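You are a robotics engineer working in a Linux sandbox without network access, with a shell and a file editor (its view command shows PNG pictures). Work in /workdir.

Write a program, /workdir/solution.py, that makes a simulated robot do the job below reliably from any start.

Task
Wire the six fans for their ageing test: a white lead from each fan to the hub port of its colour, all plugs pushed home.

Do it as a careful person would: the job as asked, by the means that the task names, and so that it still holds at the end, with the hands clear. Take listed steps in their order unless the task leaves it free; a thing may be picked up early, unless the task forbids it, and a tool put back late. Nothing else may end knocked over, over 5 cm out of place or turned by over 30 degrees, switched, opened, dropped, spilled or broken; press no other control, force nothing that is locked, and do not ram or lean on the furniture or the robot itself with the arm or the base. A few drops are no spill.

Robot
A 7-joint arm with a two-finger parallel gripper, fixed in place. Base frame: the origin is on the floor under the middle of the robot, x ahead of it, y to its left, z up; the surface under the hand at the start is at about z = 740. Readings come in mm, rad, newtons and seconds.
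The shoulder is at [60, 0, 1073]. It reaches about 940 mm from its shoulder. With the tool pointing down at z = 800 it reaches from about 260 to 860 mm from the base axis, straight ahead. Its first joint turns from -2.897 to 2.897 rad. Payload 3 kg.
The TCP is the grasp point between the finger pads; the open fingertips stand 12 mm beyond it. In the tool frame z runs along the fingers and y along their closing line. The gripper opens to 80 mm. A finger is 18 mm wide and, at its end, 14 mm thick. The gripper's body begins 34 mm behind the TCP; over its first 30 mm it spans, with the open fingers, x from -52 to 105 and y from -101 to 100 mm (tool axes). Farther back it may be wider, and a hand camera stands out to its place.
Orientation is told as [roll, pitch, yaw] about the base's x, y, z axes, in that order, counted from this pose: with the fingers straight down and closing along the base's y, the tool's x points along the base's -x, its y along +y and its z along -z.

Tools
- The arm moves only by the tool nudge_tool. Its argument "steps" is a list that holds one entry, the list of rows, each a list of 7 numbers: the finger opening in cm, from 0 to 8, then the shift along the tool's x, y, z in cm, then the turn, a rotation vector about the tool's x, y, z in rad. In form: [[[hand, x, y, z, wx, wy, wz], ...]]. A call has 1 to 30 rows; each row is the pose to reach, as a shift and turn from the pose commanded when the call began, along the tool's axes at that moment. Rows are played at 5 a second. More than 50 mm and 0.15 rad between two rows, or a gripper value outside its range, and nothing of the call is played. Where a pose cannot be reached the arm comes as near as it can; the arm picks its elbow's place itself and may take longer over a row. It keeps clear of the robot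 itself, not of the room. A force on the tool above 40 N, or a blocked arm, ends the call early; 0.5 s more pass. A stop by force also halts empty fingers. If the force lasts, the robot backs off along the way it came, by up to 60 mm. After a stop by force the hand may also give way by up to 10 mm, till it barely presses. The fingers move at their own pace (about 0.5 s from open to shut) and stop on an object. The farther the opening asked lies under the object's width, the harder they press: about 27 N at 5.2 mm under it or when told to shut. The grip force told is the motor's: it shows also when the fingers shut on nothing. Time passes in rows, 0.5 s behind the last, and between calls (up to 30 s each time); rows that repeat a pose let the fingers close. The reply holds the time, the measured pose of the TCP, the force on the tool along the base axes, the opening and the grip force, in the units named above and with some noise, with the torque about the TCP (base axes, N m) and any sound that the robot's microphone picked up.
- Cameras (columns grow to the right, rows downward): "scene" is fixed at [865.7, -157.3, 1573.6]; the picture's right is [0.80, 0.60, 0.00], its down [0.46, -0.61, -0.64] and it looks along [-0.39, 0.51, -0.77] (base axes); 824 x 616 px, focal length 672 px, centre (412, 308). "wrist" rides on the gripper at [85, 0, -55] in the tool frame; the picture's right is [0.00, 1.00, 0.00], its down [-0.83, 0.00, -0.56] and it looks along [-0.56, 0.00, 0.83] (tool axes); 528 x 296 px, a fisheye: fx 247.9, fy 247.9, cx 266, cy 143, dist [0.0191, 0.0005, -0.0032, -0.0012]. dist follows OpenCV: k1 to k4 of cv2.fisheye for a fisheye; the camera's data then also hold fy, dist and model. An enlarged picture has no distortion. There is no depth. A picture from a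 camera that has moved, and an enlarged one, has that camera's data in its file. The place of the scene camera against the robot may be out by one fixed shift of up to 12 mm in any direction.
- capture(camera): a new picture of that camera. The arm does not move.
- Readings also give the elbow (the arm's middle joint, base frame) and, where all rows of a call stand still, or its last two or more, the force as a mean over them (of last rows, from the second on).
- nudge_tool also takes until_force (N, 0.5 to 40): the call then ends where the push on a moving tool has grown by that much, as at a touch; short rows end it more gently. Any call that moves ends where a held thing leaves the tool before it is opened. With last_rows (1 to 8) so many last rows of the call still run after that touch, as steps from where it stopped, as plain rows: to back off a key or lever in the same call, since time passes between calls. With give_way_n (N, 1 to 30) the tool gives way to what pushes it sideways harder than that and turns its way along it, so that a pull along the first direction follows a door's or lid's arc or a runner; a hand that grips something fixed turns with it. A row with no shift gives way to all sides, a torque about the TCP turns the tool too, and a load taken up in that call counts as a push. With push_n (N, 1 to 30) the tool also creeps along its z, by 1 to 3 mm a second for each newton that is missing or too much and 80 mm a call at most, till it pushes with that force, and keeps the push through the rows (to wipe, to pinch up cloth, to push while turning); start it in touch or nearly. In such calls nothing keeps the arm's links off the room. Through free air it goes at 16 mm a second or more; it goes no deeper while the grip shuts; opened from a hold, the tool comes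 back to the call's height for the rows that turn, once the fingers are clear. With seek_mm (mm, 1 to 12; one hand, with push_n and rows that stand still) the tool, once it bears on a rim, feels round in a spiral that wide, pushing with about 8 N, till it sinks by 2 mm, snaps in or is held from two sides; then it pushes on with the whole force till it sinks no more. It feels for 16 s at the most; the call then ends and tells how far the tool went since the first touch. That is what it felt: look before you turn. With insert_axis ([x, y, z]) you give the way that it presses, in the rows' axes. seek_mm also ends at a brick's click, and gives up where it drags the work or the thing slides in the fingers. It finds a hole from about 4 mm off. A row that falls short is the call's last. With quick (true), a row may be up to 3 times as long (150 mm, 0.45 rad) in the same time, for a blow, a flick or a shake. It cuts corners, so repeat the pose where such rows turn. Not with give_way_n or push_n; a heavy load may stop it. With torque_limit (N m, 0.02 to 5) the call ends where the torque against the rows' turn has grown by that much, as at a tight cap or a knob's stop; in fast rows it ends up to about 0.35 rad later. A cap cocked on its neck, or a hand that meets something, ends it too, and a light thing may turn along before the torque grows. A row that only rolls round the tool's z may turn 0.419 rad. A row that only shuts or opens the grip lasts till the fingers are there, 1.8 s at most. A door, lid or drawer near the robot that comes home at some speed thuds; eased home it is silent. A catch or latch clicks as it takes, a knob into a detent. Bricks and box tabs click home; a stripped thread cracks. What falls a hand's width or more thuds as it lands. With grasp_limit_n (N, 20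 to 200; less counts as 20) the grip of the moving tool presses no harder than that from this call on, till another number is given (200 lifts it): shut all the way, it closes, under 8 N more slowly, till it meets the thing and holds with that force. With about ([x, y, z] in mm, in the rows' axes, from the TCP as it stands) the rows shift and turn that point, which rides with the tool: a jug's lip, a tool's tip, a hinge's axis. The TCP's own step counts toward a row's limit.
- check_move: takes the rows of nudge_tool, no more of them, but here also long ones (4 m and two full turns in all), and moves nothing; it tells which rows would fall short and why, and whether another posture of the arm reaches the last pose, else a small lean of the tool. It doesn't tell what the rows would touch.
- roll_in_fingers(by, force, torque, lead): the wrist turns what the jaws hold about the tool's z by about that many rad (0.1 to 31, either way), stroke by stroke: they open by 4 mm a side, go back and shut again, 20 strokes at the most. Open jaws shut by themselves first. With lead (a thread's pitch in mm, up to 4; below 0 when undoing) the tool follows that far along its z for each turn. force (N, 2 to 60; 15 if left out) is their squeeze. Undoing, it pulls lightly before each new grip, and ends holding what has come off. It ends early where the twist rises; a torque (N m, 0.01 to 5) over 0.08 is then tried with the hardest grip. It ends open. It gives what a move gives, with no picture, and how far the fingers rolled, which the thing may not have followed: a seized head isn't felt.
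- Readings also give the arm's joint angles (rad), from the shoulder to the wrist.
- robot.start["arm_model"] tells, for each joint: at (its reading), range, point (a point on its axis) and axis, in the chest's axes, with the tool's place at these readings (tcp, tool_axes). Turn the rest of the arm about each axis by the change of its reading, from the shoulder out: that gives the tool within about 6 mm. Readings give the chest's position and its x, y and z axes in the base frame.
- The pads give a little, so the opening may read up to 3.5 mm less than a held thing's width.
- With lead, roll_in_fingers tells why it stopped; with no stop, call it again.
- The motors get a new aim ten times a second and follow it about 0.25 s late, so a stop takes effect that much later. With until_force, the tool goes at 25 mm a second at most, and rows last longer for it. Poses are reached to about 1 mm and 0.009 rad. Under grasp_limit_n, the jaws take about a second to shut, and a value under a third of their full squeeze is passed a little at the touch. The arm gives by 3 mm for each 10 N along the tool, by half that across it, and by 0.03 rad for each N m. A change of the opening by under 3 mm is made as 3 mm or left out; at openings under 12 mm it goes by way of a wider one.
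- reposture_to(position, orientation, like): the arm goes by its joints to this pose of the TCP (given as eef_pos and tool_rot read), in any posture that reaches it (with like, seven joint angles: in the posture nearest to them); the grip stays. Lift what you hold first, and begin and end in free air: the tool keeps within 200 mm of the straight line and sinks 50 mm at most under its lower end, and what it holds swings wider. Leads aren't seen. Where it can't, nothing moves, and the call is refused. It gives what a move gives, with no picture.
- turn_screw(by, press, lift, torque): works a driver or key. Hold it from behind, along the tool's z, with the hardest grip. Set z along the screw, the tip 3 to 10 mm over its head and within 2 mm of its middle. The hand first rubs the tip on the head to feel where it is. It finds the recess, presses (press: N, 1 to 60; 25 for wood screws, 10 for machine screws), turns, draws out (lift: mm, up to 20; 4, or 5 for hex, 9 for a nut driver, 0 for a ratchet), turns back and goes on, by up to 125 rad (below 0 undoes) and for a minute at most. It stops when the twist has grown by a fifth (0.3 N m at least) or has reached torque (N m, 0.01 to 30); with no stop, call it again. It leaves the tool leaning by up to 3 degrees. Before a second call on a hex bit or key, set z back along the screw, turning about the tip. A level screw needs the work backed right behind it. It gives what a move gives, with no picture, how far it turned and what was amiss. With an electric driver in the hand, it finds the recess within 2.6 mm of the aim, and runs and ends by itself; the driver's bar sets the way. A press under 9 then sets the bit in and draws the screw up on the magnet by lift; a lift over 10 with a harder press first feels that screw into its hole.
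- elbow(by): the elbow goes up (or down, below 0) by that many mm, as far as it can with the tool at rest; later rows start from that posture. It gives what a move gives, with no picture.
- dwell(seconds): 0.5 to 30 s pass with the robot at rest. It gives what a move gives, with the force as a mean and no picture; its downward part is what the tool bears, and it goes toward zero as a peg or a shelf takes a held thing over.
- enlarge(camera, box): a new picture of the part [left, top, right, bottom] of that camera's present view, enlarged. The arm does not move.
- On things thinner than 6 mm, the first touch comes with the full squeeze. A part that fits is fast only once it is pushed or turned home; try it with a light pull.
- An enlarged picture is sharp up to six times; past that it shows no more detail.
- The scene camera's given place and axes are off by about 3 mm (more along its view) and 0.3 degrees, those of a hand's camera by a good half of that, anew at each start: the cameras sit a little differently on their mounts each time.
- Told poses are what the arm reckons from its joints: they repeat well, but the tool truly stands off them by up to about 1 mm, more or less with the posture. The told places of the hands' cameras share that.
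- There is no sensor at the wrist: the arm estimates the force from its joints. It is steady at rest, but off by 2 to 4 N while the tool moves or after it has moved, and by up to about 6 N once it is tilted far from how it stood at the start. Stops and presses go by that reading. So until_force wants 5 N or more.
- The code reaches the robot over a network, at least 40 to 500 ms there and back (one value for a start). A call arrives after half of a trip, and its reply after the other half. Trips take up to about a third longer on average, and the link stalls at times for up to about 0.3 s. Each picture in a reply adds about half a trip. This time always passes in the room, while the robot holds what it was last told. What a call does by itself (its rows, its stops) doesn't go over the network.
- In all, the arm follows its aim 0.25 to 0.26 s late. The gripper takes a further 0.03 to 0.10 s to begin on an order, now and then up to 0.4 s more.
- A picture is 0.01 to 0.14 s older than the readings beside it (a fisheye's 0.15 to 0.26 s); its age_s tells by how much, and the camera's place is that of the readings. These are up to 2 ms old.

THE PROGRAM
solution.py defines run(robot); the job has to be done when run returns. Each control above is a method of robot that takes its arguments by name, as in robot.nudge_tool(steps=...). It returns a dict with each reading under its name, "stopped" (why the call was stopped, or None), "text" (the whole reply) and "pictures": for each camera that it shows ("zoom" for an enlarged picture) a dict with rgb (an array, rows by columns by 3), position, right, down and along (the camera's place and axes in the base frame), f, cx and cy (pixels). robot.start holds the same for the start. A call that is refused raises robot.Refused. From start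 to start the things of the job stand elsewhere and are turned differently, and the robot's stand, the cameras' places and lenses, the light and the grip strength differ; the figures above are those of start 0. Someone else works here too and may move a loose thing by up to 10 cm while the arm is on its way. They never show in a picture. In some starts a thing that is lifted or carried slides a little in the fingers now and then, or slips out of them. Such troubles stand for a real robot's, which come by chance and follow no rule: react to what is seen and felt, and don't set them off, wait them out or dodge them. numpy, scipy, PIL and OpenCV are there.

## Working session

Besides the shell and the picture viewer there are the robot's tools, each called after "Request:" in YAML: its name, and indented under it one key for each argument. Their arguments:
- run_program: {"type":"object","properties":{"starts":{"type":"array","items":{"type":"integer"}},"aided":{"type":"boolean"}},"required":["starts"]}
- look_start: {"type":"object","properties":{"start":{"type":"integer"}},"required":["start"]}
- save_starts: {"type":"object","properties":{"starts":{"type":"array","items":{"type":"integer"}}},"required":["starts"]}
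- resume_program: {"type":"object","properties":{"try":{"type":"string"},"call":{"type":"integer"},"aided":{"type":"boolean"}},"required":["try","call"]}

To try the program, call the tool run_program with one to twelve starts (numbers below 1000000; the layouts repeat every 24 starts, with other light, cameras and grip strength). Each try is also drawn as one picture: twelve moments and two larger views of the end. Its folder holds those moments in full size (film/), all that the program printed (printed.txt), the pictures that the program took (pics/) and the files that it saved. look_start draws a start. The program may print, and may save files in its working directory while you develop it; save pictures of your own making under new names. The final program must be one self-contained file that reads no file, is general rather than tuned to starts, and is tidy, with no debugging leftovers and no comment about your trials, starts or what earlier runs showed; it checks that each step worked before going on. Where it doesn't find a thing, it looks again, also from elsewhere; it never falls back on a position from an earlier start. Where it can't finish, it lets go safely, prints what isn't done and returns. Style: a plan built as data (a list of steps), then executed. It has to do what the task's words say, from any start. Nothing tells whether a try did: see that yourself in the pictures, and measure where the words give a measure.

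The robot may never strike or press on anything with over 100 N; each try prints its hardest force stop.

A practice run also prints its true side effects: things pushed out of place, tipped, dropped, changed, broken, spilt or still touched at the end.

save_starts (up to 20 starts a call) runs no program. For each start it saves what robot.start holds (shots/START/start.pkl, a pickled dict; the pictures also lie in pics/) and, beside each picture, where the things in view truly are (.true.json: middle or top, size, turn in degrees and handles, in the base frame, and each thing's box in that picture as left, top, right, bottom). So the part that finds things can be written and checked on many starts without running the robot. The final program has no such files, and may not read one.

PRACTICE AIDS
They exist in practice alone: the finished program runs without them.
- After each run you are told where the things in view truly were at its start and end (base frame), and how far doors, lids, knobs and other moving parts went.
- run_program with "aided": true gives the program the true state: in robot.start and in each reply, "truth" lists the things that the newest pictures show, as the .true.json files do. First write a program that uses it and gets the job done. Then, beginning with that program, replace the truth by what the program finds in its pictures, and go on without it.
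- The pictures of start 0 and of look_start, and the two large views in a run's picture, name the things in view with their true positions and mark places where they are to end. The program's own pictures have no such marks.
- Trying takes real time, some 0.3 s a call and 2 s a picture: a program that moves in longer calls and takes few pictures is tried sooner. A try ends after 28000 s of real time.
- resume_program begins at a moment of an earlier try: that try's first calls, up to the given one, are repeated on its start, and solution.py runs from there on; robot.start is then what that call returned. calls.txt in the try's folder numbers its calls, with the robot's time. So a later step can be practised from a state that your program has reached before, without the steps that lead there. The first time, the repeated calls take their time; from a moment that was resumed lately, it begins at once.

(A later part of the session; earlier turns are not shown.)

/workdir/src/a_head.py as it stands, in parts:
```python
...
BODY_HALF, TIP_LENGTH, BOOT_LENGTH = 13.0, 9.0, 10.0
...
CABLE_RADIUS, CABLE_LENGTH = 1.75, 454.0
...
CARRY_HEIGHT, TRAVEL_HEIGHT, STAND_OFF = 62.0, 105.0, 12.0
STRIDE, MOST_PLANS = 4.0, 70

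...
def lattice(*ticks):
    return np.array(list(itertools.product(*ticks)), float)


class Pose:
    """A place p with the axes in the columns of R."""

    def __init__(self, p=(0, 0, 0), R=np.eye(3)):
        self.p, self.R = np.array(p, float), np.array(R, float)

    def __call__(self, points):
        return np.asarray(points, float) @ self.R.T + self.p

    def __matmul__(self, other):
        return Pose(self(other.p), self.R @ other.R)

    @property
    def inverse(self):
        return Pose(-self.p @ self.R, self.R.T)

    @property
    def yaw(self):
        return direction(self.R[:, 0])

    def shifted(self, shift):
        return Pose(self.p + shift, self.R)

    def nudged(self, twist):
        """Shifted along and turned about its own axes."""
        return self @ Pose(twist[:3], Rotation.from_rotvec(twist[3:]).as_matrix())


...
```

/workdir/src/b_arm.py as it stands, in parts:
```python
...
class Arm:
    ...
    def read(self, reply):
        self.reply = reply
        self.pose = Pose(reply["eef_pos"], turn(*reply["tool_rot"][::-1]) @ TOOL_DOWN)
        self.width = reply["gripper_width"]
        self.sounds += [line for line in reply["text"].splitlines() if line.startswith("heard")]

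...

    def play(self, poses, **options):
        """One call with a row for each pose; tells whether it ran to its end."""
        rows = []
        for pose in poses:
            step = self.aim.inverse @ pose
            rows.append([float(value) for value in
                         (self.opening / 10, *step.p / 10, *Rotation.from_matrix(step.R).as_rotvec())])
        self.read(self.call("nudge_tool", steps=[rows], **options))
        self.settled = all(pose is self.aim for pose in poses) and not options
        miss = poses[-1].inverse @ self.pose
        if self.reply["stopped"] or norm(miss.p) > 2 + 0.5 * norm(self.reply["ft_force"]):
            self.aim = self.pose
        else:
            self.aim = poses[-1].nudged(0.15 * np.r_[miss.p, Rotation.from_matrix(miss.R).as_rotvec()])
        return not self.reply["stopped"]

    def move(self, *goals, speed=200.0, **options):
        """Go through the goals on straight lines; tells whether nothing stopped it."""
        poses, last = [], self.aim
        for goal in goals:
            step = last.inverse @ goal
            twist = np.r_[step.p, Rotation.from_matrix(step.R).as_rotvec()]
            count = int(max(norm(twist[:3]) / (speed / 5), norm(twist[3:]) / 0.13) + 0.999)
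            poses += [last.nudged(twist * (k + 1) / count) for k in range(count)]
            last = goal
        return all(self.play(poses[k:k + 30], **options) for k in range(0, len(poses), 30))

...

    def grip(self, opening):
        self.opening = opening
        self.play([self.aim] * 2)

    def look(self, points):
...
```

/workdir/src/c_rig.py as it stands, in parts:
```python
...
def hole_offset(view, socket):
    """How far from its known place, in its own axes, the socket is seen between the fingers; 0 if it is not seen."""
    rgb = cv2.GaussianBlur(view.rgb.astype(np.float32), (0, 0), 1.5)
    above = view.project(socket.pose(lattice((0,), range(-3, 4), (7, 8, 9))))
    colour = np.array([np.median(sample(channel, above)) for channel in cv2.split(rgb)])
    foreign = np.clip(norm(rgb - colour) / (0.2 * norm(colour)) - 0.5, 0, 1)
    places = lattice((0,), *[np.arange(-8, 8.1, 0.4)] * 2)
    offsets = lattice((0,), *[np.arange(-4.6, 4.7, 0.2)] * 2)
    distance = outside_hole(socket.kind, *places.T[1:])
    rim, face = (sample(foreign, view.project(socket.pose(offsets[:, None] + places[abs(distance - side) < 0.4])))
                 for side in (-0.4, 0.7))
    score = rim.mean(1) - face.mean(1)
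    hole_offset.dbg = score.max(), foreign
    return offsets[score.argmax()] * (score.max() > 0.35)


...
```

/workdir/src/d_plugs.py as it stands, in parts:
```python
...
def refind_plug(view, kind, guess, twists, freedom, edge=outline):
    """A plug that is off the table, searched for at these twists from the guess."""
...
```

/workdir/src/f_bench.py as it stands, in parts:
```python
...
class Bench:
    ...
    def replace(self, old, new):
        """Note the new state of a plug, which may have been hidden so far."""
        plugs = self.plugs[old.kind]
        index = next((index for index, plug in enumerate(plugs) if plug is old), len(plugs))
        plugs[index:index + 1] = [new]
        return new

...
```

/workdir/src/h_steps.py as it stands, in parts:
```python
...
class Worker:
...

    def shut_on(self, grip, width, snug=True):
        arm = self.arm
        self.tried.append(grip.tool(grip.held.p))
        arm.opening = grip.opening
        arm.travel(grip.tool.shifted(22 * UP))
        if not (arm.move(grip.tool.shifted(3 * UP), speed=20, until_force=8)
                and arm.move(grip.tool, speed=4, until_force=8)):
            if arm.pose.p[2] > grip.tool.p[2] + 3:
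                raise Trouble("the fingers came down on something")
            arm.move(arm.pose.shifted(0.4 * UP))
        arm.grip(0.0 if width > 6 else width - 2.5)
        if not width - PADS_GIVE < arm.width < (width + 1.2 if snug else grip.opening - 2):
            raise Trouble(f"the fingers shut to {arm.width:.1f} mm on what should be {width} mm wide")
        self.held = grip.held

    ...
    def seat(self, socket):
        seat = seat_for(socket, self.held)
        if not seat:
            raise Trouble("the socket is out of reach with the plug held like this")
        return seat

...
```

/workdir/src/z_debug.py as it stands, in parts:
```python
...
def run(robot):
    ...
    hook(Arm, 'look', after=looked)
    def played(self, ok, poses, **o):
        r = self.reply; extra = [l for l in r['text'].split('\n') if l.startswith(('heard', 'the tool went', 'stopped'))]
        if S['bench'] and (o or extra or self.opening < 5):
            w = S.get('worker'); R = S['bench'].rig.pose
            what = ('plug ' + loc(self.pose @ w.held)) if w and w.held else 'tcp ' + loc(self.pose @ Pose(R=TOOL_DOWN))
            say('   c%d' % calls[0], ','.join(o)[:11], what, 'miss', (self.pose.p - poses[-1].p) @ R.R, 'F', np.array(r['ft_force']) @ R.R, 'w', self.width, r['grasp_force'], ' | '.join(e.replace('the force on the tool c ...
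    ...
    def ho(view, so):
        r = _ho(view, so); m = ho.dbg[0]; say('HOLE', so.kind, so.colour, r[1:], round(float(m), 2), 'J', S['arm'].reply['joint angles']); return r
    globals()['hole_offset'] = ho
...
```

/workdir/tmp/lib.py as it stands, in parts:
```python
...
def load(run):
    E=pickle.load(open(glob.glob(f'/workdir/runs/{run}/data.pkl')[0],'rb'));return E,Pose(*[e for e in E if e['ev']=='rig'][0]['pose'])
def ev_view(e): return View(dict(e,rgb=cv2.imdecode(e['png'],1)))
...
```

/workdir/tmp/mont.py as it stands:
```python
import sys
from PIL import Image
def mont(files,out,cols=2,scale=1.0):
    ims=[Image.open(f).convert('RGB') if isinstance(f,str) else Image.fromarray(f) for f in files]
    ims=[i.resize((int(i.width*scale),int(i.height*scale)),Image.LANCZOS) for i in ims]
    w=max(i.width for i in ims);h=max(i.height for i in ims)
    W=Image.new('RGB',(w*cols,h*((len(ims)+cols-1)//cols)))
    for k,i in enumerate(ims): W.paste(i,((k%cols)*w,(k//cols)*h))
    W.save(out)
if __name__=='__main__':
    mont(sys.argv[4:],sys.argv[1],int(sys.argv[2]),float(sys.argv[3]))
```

```bash
cd /workdir && cat tmp/t48.py; cat > tmp/t52.py <<'E'
exec(open('/workdir/tmp/lib.py').read())
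for run in sys.argv[1:]:
    E,rig=load(run);D={}
    for e in E:
        if e.get('ctx')=='check_seat':
            k,c,p=e['socket'];seat=Pose(p,rig.R)@Pose([-BODY_HALF,0,0]);v=ev_view(e)
            s=refind_plug(v,k,seat,lattice(range(-9, 4), range(-2, 3), *[(0,)] * 4),(3, 1, 0.3, 0.02, 0.03, 0.1))
            r=seat.inverse@s.pose
            D.setdefault((k,c),[]).append('c%d x%.1f y%.1f yaw%.3f m%.2f'%(e['call'],r.p[0],r.p[1],r.yaw,s.match))
    print(run)
    for k,v in D.items(): print(' ',*k,' | '.join(v))
E
python tmp/t52.py 016_start29 016_start48
```

```text
exec(open('/workdir/tmp/lib.py').read())
ims=[]
for a in sys.argv[1:]:
    run,*cs=a.split(',');E,rig=load(run)
    for e in E:
        if e.get('ctx')=='check_seat' and str(e['call']) in cs:
            v=ev_view(e);k,c,p=e['socket'];seat=Pose(p,rig.R)@Pose([-13,0,0])
            s=refind_plug(v,k,seat,lattice(range(-9, 4), range(-2, 3), *[(0,)] * 4),(3, 1, 0.3, 0.02, 0.03, 0.1))
            t='%s c%d %.1f %.0f m%.2f'%(run[9:],e['call'],seat.inverse(s.pose.p)[0],np.degrees((seat.inverse@s.pose).yaw),s.match)
            im=v.rgb.copy();draw(im,v,s);print(im.shape,rig.inverse(v.eye.p).round())
            ims.append(label(cv2.resize(im[::-1,::-1],(440,int(440*im.shape[0]/im.shape[1]))),t,18,.6))
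mont(ims,'tmp/a.png',4,1)
016_start29
  flat pink c121 x-0.3 y0.2 yaw0.001 m0.99 | c764 x-0.2 y0.2 yaw-0.001 m1.00 | c840 x-0.2 y0.1 yaw-0.001 m0.99 | c916 x-0.5 y0.1 yaw-0.000 m0.99
  round pink c195 x0.5 y0.5 yaw-0.003 m1.00 | c767 x0.6 y0.5 yaw0.000 m1.00 | c843 x0.5 y0.4 yaw0.000 m1.00 | c919 x0.3 y0.5 yaw0.000 m1.00
  flat green c300 x-0.1 y0.4 yaw-0.003 m1.00 | c755 x0.2 y0.0 yaw-0.003 m1.00 | c831 x0.0 y0.4 yaw-0.003 m1.00 | c907 x-0.1 y0.1 yaw-0.003 m1.00
  round green c333 x-0.3 y0.0 yaw-0.002 m1.00 | c770 x-0.8 y-0.0 yaw0.024 m1.00 | c846 x-0.8 y-0.0 yaw0.023 m1.00 | c922 x-0.8 y-0.1 yaw0.024 m1.00
  flat purple c375 x-0.2 y0.1 yaw-0.003 m1.00 | c761 x-0.3 y0.4 yaw-0.002 m1.00 | c837 x-0.2 y-0.1 yaw-0.002 m0.98 | c913 x-0.5 y-0.1 yaw-0.003 m0.97
  round purple c407 x-0.2 y0.2 yaw-0.007 m1.00 | c773 x-0.4 y0.3 yaw-0.004 m1.00 | c849 x-0.2 y0.4 yaw-0.005 m1.00 | c925 x-0.2 y0.4 yaw-0.005 m1.00
  flat blue c439 x0.1 y-0.1 yaw-0.000 m1.00 | c758 x-0.9 y-1.8 yaw0.125 m1.00 | c803 x0.1 y-0.1 yaw0.000 m1.00 | c834 x-0.1 y0.0 yaw0.000 m1.00 | c910 x-0.0 y0.1 yaw0.001 m1.00
  round blue c471 x0.1 y0.4 yaw0.001 m1.00 | c746 x0.4 y0.2 yaw0.012 m1.00 | c822 x0.2 y0.1 yaw0.011 m1.00 | c898 x0.1 y0.4 yaw0.010 m1.00
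  flat orange c503 x0.4 y-0.1 yaw-0.000 m1.00 | c752 x0.1 y0.2 yaw0.000 m1.00 | c828 x-0.0 y0.2 yaw0.000 m1.00 | c904 x0.1 y0.2 yaw0.001 m1.00
  round orange c536 x1.2 y-0.1 yaw-0.002 m1.00 | c740 x1.2 y-0.0 yaw0.004 m0.99 | c816 x0.9 y-0.0 yaw0.003 m1.00 | c892 x1.3 y-0.4 yaw0.004 m0.99
  round yellow c599 x0.5 y0.3 yaw0.005 m1.00 | c743 x-0.1 y0.3 yaw0.001 m1.00 | c819 x-0.3 y0.1 yaw0.002 m1.00 | c879 x1.0 y0.1 yaw0.000 m1.00 | c895 x0.8 y0.1 yaw0.001 m1.00
  flat yellow c727 x0.4 y0.2 yaw-0.001 m1.00 | c749 x0.3 y0.2 yaw-0.002 m1.00 | c825 x0.4 y0.2 yaw-0.001 m0.99 | c901 x0.4 y-0.0 yaw-0.001 m0.99
016_start48
  flat orange c57 x0.4 y-0.0 yaw-0.004 m1.00 | c676 x0.0 y-0.1 yaw-0.002 m1.00
  round orange c89 x-0.3 y0.0 yaw0.005 m1.00 | c664 x-0.1 y0.3 yaw0.001 m1.00
  round yellow c131 x-0.3 y0.0 yaw0.004 m1.00 | c667 x-0.4 y0.2 yaw-0.001 m1.00
  flat yellow c163 x0.1 y0.1 yaw-0.000 m0.99 | c673 x0.1 y0.1 yaw-0.001 m0.99
  round pink c205 x0.1 y0.1 yaw0.002 m1.00 | c691 x0.1 y-0.1 yaw0.001 m1.00
  flat pink c237 x0.7 y0.2 yaw-0.002 m1.00 | c688 x0.4 y0.2 yaw-0.002 m1.00
  round green c290 x-0.2 y-0.1 yaw0.000 m1.00 | c694 x-0.2 y-0.4 yaw0.004 m1.00
  flat green c322 x0.5 y-0.1 yaw-0.001 m1.00 | c679 x0.3 y-0.3 yaw-0.002 m1.00
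  flat purple c354 x0.7 y0.2 yaw-0.001 m1.00 | c685 x0.4 y0.3 yaw-0.003 m1.00
  round purple c477 x0.2 y0.4 yaw-0.005 m1.00 | c697 x0.1 y0.5 yaw-0.005 m1.00
  flat blue c533 x0.2 y0.0 yaw-0.004 m1.00 | c682 x0.2 y0.0 yaw-0.002 m0.99
  round blue c651 x0.3 y-0.1 yaw0.002 m1.00 | c670 x0.5 y-0.2 yaw0.002 m1.00
```

```bash
cd /workdir && ls runs/016_start48; cat runs/016_start48/printed.txt | cut -c1-600; grep -h -B4 -A1 "passed its limit" runs/01[2-6]_*/log.txt | cut -c1-190 | head -90; grep -c "grip" runs/016_*/log.txt
```

```text
calls.txt
data.pkl
film
film.png
log.txt
pics
printed.txt
solution.py
survey01.png
survey02.png
survey03.png
survey04.png
survey05.png
survey06.png
survey07.png
survey08.png
survey09.png
survey10.png
survey11.png
survey12.png
survey13.png
survey14.png
survey15.png
survey16.png
survey17.png
survey18.png
survey19.png
survey20.png
survey21.png
survey22.png
T740.2 Rx2 Sx2 the plug did not snap in. Sx2 the plug did not snap in. All six fans are wired. real 1074 s, 698 calls
 506   334   grip [-181.9  147.9   12. ] [  0.    0.  -34.4] open 13.0 stretch 530
 509   338    c310 until_force tcp [-181.6  148.1   15.2] [  0.2  -0.1 -34.5] miss [0.3 0.2 0.2] F [ 1.6 -1.2 -1.3] w 12.4 0.0 
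 511   340    c311 until_force tcp [-181.4  148.1   12.5] [  0.2  -0.1 -34.5] miss [0.5 0.2 0.5] F [-0.3 -0.7  0.1] w 12.4 0.2 
 514   341    c312  tcp [-181.4  148.1   12.5] [  0.2  -0.1 -34.5] miss [0.4 0.1 0.5] F [-0.4 -0.8  0.1] w 1.5 41.9 
 520   342    c313  plug [-201.   149.3    7.8] [  0.2  -0.2 -34.5] miss [40.7 -3.2  4. ] F [ 0.8 -0.4 -1.3] w 1.3 42.0 stopped in row 5: the force on the tool passed its limit at 40 N (the 
 520   342 TROUBLE draw_clear the arm fell short of its goal (stopped in row 5: the force on the tool passed its limit at 40 N (the readings are from after the stop); the commanded pose is n
 520   342 let_go
--
  64    52   grip [-65.8 -78.6  12. ] [0.  0.  6.4] open 13.0 stretch 530
  67    56    c43 until_force tcp [-65.6 -78.2  15.4] [-0.1 -0.1  6.4] miss [0.2 0.4 0.4] F [ 0.9  0.4 -1.6] w 12.5 0.1 
  69    58    c44 until_force tcp [-65.3 -79.1  12.2] [-0.1 -0.1  6.4] miss [ 0.5 -0.5  0.2] F [-0.2  0.7 -1.1] w 12.5 0.0 
  70    59    c45  tcp [-65.4 -79.   12.2] [-0.2 -0.1  6.4] miss [ 0.3 -0.3  0.2] F [-0.2  0.7 -0.9] w 2.2 21.9 
  80    64    c46  plug [-152.6   39.9   10. ] [-0.1 -0.3 45.9] miss [ 2.  -1.3  6.2] F [-0.7  1.9 -0.8] w 2.2 22.2 stopped in row 17: the force on the tool passed its limit at 40 N (the rea
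  80    64 TROUBLE draw_clear the arm fell short of its goal (stopped in row 17: the force on the tool passed its limit at 40 N (the readings are from after the stop); the commanded pose is 
  80    64 let_go
--
 698   443 SHIFTS 21 plug [-111  163] | 8 b107 [-185  159] | 8 b95 [-185  154] | 8 b119 [-185  163]
 701   448   grip [-210.9  203.5   12. ] [  0.    0.  -16.7] open 13.0 stretch 320
 702   451    c379 until_force tcp [-210.3  203.6   14.7] [  0.2  -0.1 -16.6] miss [ 0.6  0.  -0.3] F [ 2.8 -0.1  0.9] w 13.0 0.1 
 703   453    c380 until_force tcp [-210.2  203.2   12.3] [  0.1   0.  -16.6] miss [ 0.7 -0.3  0.3] F [ 1.4 -0.8  2.6] w 13.0 0.2 
 704   454    c381  tcp [-210.8  203.1   12.5] [  0.1   0.  -16.6] miss [ 0.  -0.4  0.5] F [-0.5 -1.8  1.4] w 1.8 39.3 stopped in row 2: the force on the tool passed its limit at 40 N (the r
 713   458    c382 until_force plug [-287.9  188.2   13.8] [  0.1  -0.1 -16.6] miss [-0.1  0.1  0. ] F [ 2.9 -0.2 -0.6] w 1.8 38.7 
--
1236   923 SHIFTS 15 plug [-84 241] | 4 b35 [-122  265] | 4 b47 [-122  264] | 4 b0 [-133  305]
1238   927   grip [-116.5  244.1   12. ] [ 0.  0. -2.] open 13.0 stretch 557
1240   930    c705 until_force tcp [-116.2  244.4   14.3] [ 0.1  0.1 -1.7] miss [ 0.4  0.3 -0.7] F [ 0.5 -0.8  1.7] w 12.7 0.1 
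1241   932    c706 until_force tcp [-116.2  244.4   11.9] [ 0.1  0.  -1.7] miss [ 0.4  0.3 -0.1] F [ 0.5 -0.9  2.9] w 12.7 0.3 
1242   933    c707  tcp [-116.5  244.1   12. ] [ 0.  -0.1 -2.1] miss [ 0. -0.  0.] F [-0.  -0.7  1.2] w 3.4 0.2 stopped in row 1: the force on the tool passed its limit at 40 N (the readings
1245   936    c708 until_force plug [-154.5  269.1   13.8] [ 0.  -0.2 -2.1] miss [ 0.2 -0.3  0. ] F [ 0.6 -0.3  0.3] w 1.5 37.1 
--
 536   421 SHIFTS 5 plug [-46 264] | 15 b95 [-120  269] | 22 b107 [-85 284] | 29 b119 [-74 275]
 538   424   grip [-128.2  223.1   12. ] [  0.    0.  -27.2] open 34.6 stretch 540
 541   428    c372 until_force tcp [-128.   223.6   15. ] [  0.3   0.  -27.3] miss [0.3 0.5 0. ] F [-0.3  0.6  0.6] w 35.0 0.0 
 542   429    c373 until_force tcp [-127.8  223.5   12.4] [  0.2   0.  -27.3] miss [0.5 0.4 0.4] F [0.6 0.7 3.3] w 35.0 0.1 
 543   430    c374  tcp [-127.3  223.6   12.3] [  0.1   0.  -27.3] miss [0.8 0.5 0.3] F [-0.4  1.1  1.2] w 1.7 34.8 stopped in row 1: the force on the tool passed its limit at 40 N (the read
 554   434    c375 until_force plug [-207.3  239.7   13.8] [ 0.1 -0.1 18.5] miss [-0.1 -0.6  0. ] F [0.9 2.  1.1] w 1.7 35.4 
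runs/016_start21/log.txt:18
runs/016_start24/log.txt:15
runs/016_start29/log.txt:26
runs/016_start33/log.txt:19
runs/016_start36/log.txt:18
runs/016_start45/log.txt:19
runs/016_start48/log.txt:18
runs/016_start52/log.txt:16
```

```bash
cd /workdir && cp -r src tmp/src_016 && sed -n 370,376p runs/016_start48/calls.txt | cut -c1-200 && cat > solution.py <<'E'
import numpy as np
def run(robot):
    print(robot.start["gripper_width"])
    r = robot.nudge_tool(steps=[[[0.1,0,0,0,0,0,0]]*2]); print(r["stopped"], r["gripper_width"], r["grasp_force"])
E
```

```text
370 424.1 s enlarge
371 426.1 s nudge_tool
372 427.7 s nudge_tool
373 429.1 s nudge_tool
374 430.0 s nudge_tool
375 434.4 s nudge_tool
376 437.2 s nudge_tool
```

Request:
resume_program:
  try: "016_start48"
  call: 373

```text
start 48: the program ran to its end; ended at 430 s after 1 calls; force stops 1, the hardest at 40 N; side effects: age lead0 is still touched; picture: runs/017_start48/film.png
truly, at the start (base frame, mm): test lead middle [269.0, 569.0, 742.0]; flat plug middle [352.0, 685.0, 744.0], turned -53.0 degrees; round plug middle [403.0, 618.0, 745.0], turned -53.0 degrees; test lead middle [329.0, 487.0, 742.0]; flat plug middle [428.0, 590.0, 744.0], turned -61.0 degrees; round plug middle [468.0, 516.0, 745.0], turned -61.0 degrees; test lead middle [441.0, 401.0, 743.0]; flat plug middle [559.0, 505.0, 744.0], turned -56.0 degrees; round plug middle [571.0, 402.0, 746.0], turned -62.0 degrees; test lead middle [460.0, 296.0, 742.0]; flat plug middle [510.0, 419.0, 744.0], turned -60.0 degrees; round plug middle [589.0, 372.0, 745.0], turned -41.0 degrees; test lead middle [451.0, 159.0, 736.0]; flat plug middle [533.0, 275.0, 744.0], turned -51.0 degrees; round plug middle [584.0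, 209.0, 746.0], turned -53.0 degrees; test lead middle [645.0, 155.0, 742.0]
truly, at the end (base frame, mm): test lead middle [426.0, 459.0, 759.0]; flat plug middle [594.0, 487.0, 782.0], turned -45.0 degrees; round plug middle [437.0, 602.0, 746.0], turned 168.0 degrees; test lead middle [440.0, 467.0, 758.0]; flat plug middle [568.0, 512.0, 782.0], turned -45.0 degrees; round plug middle [512.0, 569.0, 782.0], turned -45.0 degrees; test lead middle [646.0, 258.0, 759.0]; flat plug middle [696.0, 385.0, 782.0], turned -45.0 degrees; round plug middle [809.0, 272.0, 782.0], turned -45.0 degrees; test lead middle [473.0, 446.0, 761.0]; flat plug middle [645.0, 436.0, 782.0], turned 135.0 degrees; round plug middle [455.0, 625.0, 782.0], turned -45.0 degrees; test lead middle [452.0, 164.0, 737.0]; flat plug middle [532.0, 276.0, 744.0], turned -49.0 degrees; round plug middle [539.0, 257.0, 746.0], turned -22.0 degrees; test lead middle [684.0, 232.0, 759.0]
35.0
stopped in row 1: the force on the tool passed its limit at 40 N (the readings are from after the stop); the commanded pose is now the measured one 1.7 35.3
```

```bash
cd /workdir && cat > solution.py <<'E'
import numpy as np
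def run(robot):
    r = robot.nudge_tool(steps=[[[float(o),0,0,0,0,0,0] for o in list(np.linspace(3.46,0.1,10)[1:])+[0.1]]]); print(r["stopped"], r["gripper_width"], r["grasp_force"], r["ft_force"])
E
```

```text
(no output)
```

Request:
resume_program:
  try: "016_start48"
  call: 373

```text
start 48: the program ran to its end; ended at 437 s after 1 calls; force stops 0; side effects: age lead0 is still touched; picture: runs/018_start48/film.png
truly, at the start (base frame, mm): test lead middle [269.0, 569.0, 742.0]; flat plug middle [352.0, 685.0, 744.0], turned -53.0 degrees; round plug middle [403.0, 618.0, 745.0], turned -53.0 degrees; test lead middle [329.0, 487.0, 742.0]; flat plug middle [428.0, 590.0, 744.0], turned -61.0 degrees; round plug middle [468.0, 516.0, 745.0], turned -61.0 degrees; test lead middle [441.0, 401.0, 743.0]; flat plug middle [559.0, 505.0, 744.0], turned -56.0 degrees; round plug middle [571.0, 402.0, 746.0], turned -62.0 degrees; test lead middle [460.0, 296.0, 742.0]; flat plug middle [510.0, 419.0, 744.0], turned -60.0 degrees; round plug middle [589.0, 372.0, 745.0], turned -41.0 degrees; test lead middle [451.0, 159.0, 736.0]; flat plug middle [533.0, 275.0, 744.0], turned -51.0 degrees; round plug middle [584.0, 209.0, 746.0], turned -53.0 degrees; test lead middle [645.0, 155.0, 742.0]
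truly, at the end (base frame, mm): test lead middle [427.0, 457.0, 759.0]; flat plug middle [594.0, 487.0, 782.0], turned -45.0 degrees; round plug middle [468.0, 580.0, 746.0], turned 132.0 degrees; test lead middle [440.0, 467.0, 758.0]; flat plug middle [568.0, 512.0, 782.0], turned -45.0 degrees; round plug middle [512.0, 569.0, 782.0], turned -45.0 degrees; test lead middle [646.0, 258.0, 759.0]; flat plug middle [696.0, 385.0, 782.0], turned -45.0 degrees; round plug middle [809.0, 272.0, 782.0], turned -45.0 degrees; test lead middle [473.0, 446.0, 761.0]; flat plug middle [645.0, 436.0, 782.0], turned 135.0 degrees; round plug middle [455.0, 625.0, 782.0], turned -45.0 degrees; test lead middle [452.0, 164.0, 737.0]; flat plug middle [532.0, 276.0, 744.0], turned -49.0 degrees; round plug middle [539.0, 257.0, 746.0], turned -22.0 degrees; test lead middle [684.0, 232.0, 759.0]
None 2.4 18.7 [-0.1, 0.6, 4.3]
```

```bash
cd /workdir && cat > solution.py <<'E'
import numpy as np
def run(robot):
    robot.enlarge(camera="wrist", box=[216,150,316,290])
    r = robot.nudge_tool(steps=[[[0,0,0,0,0,0,0]]*2]); print(r["stopped"], r["gripper_width"], r["grasp_force"], r["ft_force"])
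    robot.enlarge(camera="wrist", box=[216,0,316,100])
    robot.nudge_tool(steps=[[[0,0,0,-1.2,0,0,0],[0,0,0,-3,0,0,0],[0,0,0,-5,0,0,0],[0,0,0,-5,0,0,0]]])
    robot.enlarge(camera="wrist", box=[216,0,316,100])
E
```

```text
(no output)
```

Request:
resume_program:
  try: "016_start48"
  call: 573

```text
start 48: the program ran to its end; ended at 678 s after 5 calls; force stops 1, the hardest at 40 N; side effects: none; picture: runs/019_start48/film.png
truly, at the start (base frame, mm): test lead middle [269.0, 569.0, 742.0]; flat plug middle [352.0, 685.0, 744.0], turned -53.0 degrees; round plug middle [403.0, 618.0, 745.0], turned -53.0 degrees; test lead middle [329.0, 487.0, 742.0]; flat plug middle [428.0, 590.0, 744.0], turned -61.0 degrees; round plug middle [468.0, 516.0, 745.0], turned -61.0 degrees; test lead middle [441.0, 401.0, 743.0]; flat plug middle [559.0, 505.0, 744.0], turned -56.0 degrees; round plug middle [571.0, 402.0, 746.0], turned -62.0 degrees; test lead middle [460.0, 296.0, 742.0]; flat plug middle [510.0, 419.0, 744.0], turned -60.0 degrees; round plug middle [589.0, 372.0, 745.0], turned -41.0 degrees; test lead middle [451.0, 159.0, 736.0]; flat plug middle [533.0, 275.0, 744.0], turned -51.0 degrees; round plug middle [584.0, 209.0, 746.0], turned -53.0 degrees; test lead middle [645.0, 155.0, 742.0]
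truly, at the end (base frame, mm): test lead middle [410.0, 511.0, 762.0]; flat plug middle [594.0, 487.0, 782.0], turned -45.0 degrees; round plug middle [397.0, 680.0, 782.0], turned 135.0 degrees; test lead middle [440.0, 467.0, 758.0]; flat plug middle [568.0, 512.0, 782.0], turned -45.0 degrees; round plug middle [512.0, 569.0, 782.0], turned -45.0 degrees; test lead middle [647.0, 257.0, 759.0]; flat plug middle [696.0, 385.0, 782.0], turned -45.0 degrees; round plug middle [809.0, 272.0, 782.0], turned -45.0 degrees; test lead middle [473.0, 446.0, 761.0]; flat plug middle [645.0, 436.0, 782.0], turned 135.0 degrees; round plug middle [455.0, 625.0, 782.0], turned -45.0 degrees; test lead middle [473.0, 319.0, 751.0]; flat plug middle [619.0, 461.0, 782.0], turned -45.0 degrees; round plug middle [529.0, 266.0, 746.0], turned -34.0 degrees; test lead middle [684.0, 232.0, 759.0]
None 0.0 27.5 [-0.5, 0.4, 0.3]
```

```bash
cd /workdir && sed -i 's/\[\[\[0,0,0,0,0,0,0\]\]\*2\]/[[[o,0,0,0,0,0,0] for o in (1.8,1.35,0.9,0)]]/' solution.py && cat solution.py | sed -n 4p
```

```text
    r = robot.nudge_tool(steps=[[[o,0,0,0,0,0,0] for o in (1.8,1.35,0.9,0)]]); print(r["stopped"], r["gripper_width"], r["grasp_force"], r["ft_force"])
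```

Request:
resume_program:
  try: "016_start48"
  call: 573

```text
start 48: the program ran to its end; ended at 678 s after 5 calls; force stops 0; side effects: none; picture: runs/020_start48/film.png
truly, at the start (base frame, mm): test lead middle [269.0, 569.0, 742.0]; flat plug middle [352.0, 685.0, 744.0], turned -53.0 degrees; round plug middle [403.0, 618.0, 745.0], turned -53.0 degrees; test lead middle [329.0, 487.0, 742.0]; flat plug middle [428.0, 590.0, 744.0], turned -61.0 degrees; round plug middle [468.0, 516.0, 745.0], turned -61.0 degrees; test lead middle [441.0, 401.0, 743.0]; flat plug middle [559.0, 505.0, 744.0], turned -56.0 degrees; round plug middle [571.0, 402.0, 746.0], turned -62.0 degrees; test lead middle [460.0, 296.0, 742.0]; flat plug middle [510.0, 419.0, 744.0], turned -60.0 degrees; round plug middle [589.0, 372.0, 745.0], turned -41.0 degrees; test lead middle [451.0, 159.0, 736.0]; flat plug middle [533.0, 275.0, 744.0], turned -51.0 degrees; round plug middle [584.0, 209.0, 746.0], turned -53.0 degrees; test lead middle [645.0, 155.0, 742.0]
truly, at the end (base frame, mm): test lead middle [410.0, 511.0, 762.0]; flat plug middle [594.0, 487.0, 782.0], turned -45.0 degrees; round plug middle [397.0, 680.0, 782.0], turned 135.0 degrees; test lead middle [440.0, 467.0, 758.0]; flat plug middle [568.0, 512.0, 782.0], turned -45.0 degrees; round plug middle [512.0, 569.0, 782.0], turned -45.0 degrees; test lead middle [647.0, 257.0, 759.0]; flat plug middle [696.0, 385.0, 782.0], turned -45.0 degrees; round plug middle [809.0, 272.0, 782.0], turned -45.0 degrees; test lead middle [473.0, 446.0, 761.0]; flat plug middle [645.0, 436.0, 782.0], turned 135.0 degrees; round plug middle [455.0, 625.0, 782.0], turned -45.0 degrees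; test lead middle [473.0, 319.0, 751.0]; flat plug middle [619.0, 461.0, 782.0], turned -45.0 degrees; round plug middle [529.0, 266.0, 746.0], turned -34.0 degrees; test lead middle [684.0, 232.0, 759.0]
None 0.0 26.8 [-0.3, 0.4, 0.3]
```

```bash
cd /workdir && python - <<'E'
import re
def sub(f, a, b):
    s=open('src/'+f).read(); assert s.count(a)==1,(f,a,s.count(a)); open('src/'+f,'w').write(s.replace(a,b))
sub('b_arm.py','''    def play(self, poses, **options):
        """One call with a row for each pose; tells whether it ran to its end."""
        rows = []
        for pose in poses:
            step = self.aim.inverse @ pose
            rows.append([float(value) for value in
                         (self.opening / 10, *step.p / 10, *Rotation.from_matrix(step.R).as_rotvec())])
''','''    def play(self, poses, openings=(), **options):
        """One call with a row for each pose; tells whether it ran to its end."""
        rows = []
        for pose, opening in itertools.zip_longest(poses, openings, fillvalue=self.opening):
            twist = (self.aim.inverse @ pose).twist
            rows.append(np.r_[opening / 10, twist[:3] / 10, twist[3:]].tolist())
''')
sub('b_arm.py','''poses[-1].nudged(0.15 * np.r_[miss.p, Rotation.from_matrix(miss.R).as_rotvec()])''','''poses[-1].nudged(0.15 * miss.twist)''')
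sub('b_arm.py','''            step = last.inverse @ goal
            twist = np.r_[step.p, Rotation.from_matrix(step.R).as_rotvec()]
''','''            twist = (last.inverse @ goal).twist
''')
sub('b_arm.py','''    def grip(self, opening):
        self.opening = opening
        self.play([self.aim] * 2)
''','''    def grip(self, *openings):
        """Bring the fingers to these openings, one after the other."""
        self.opening = openings[-1]
        self.play([self.aim] * (len(openings) + 1), openings)
''')
sub('a_head.py','''    def shifted(self, shift):''','''    @property
    def twist(self):
        return np.r_[self.p, Rotation.from_matrix(self.R).as_rotvec()]

    def shifted(self, shift):''')
sub('a_head.py','STRIDE, MOST_PLANS = 4.0, 70','STRIDE, MOST_PLANS, MOST_INSPECTIONS = 4.0, 70, 6')
sub('c_rig.py','    hole_offset.dbg = score.max(), foreign\n','')
sub('z_debug.py',"m = ho.dbg[0]; ","m = 0; ")
sub('z_debug.py',"def played(self, ok, poses, **o):","def played(self, ok, poses, *a, **o):")
sub('h_steps.py','''    def shut_on(self, grip, width, snug=True):
''','''    def shut_on(self, grip, width, snug=True):
        """Come down on a thing of this width and shut the fingers in small steps, so that they do not fling it."""
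''')
sub('h_steps.py','''        arm.grip(0.0 if width > 6 else width - 2.5)
''','''        openings = list(np.arange(width - 2.5, grip.opening - 3, 4.0)[::-1])
        arm.grip(*openings, *[0.0] * (width > 2 * CABLE_RADIUS))
''')
E
cat src/[a-y]_*.py | awk 'length>120{print FILENAME": "NR": "$0}'
```

```text
-: 1058:                 yield 1.5 + index / 8 + 2 * abs(skew), grip._replace(held=grip.tool.inverse @ cable), STRIDE * index - BOOT_END
-: 1083:     crowding = np.interp(room, (0, 12, 22, 45), (13, 10, 3, 0)) * np.interp(strands[:, 2] - rig.p[2], (2, 4, 20), (1, 1.4, 2))
-: 1103:                      + [other.pose.p for each in bench.leads for other in each.plugs.values() if other.pose is not plug])
-: 1227:             self.draw_out(min(overhead, key=lambda other: norm(other.pose.p - plug.pose.p) + 30 * self.tries_at(other.pose.p)))
-: 1464:                                         + 8 * hindrance(courses[place], *plugs) + 10 * overhang(rig, courses[place], *plugs)
```

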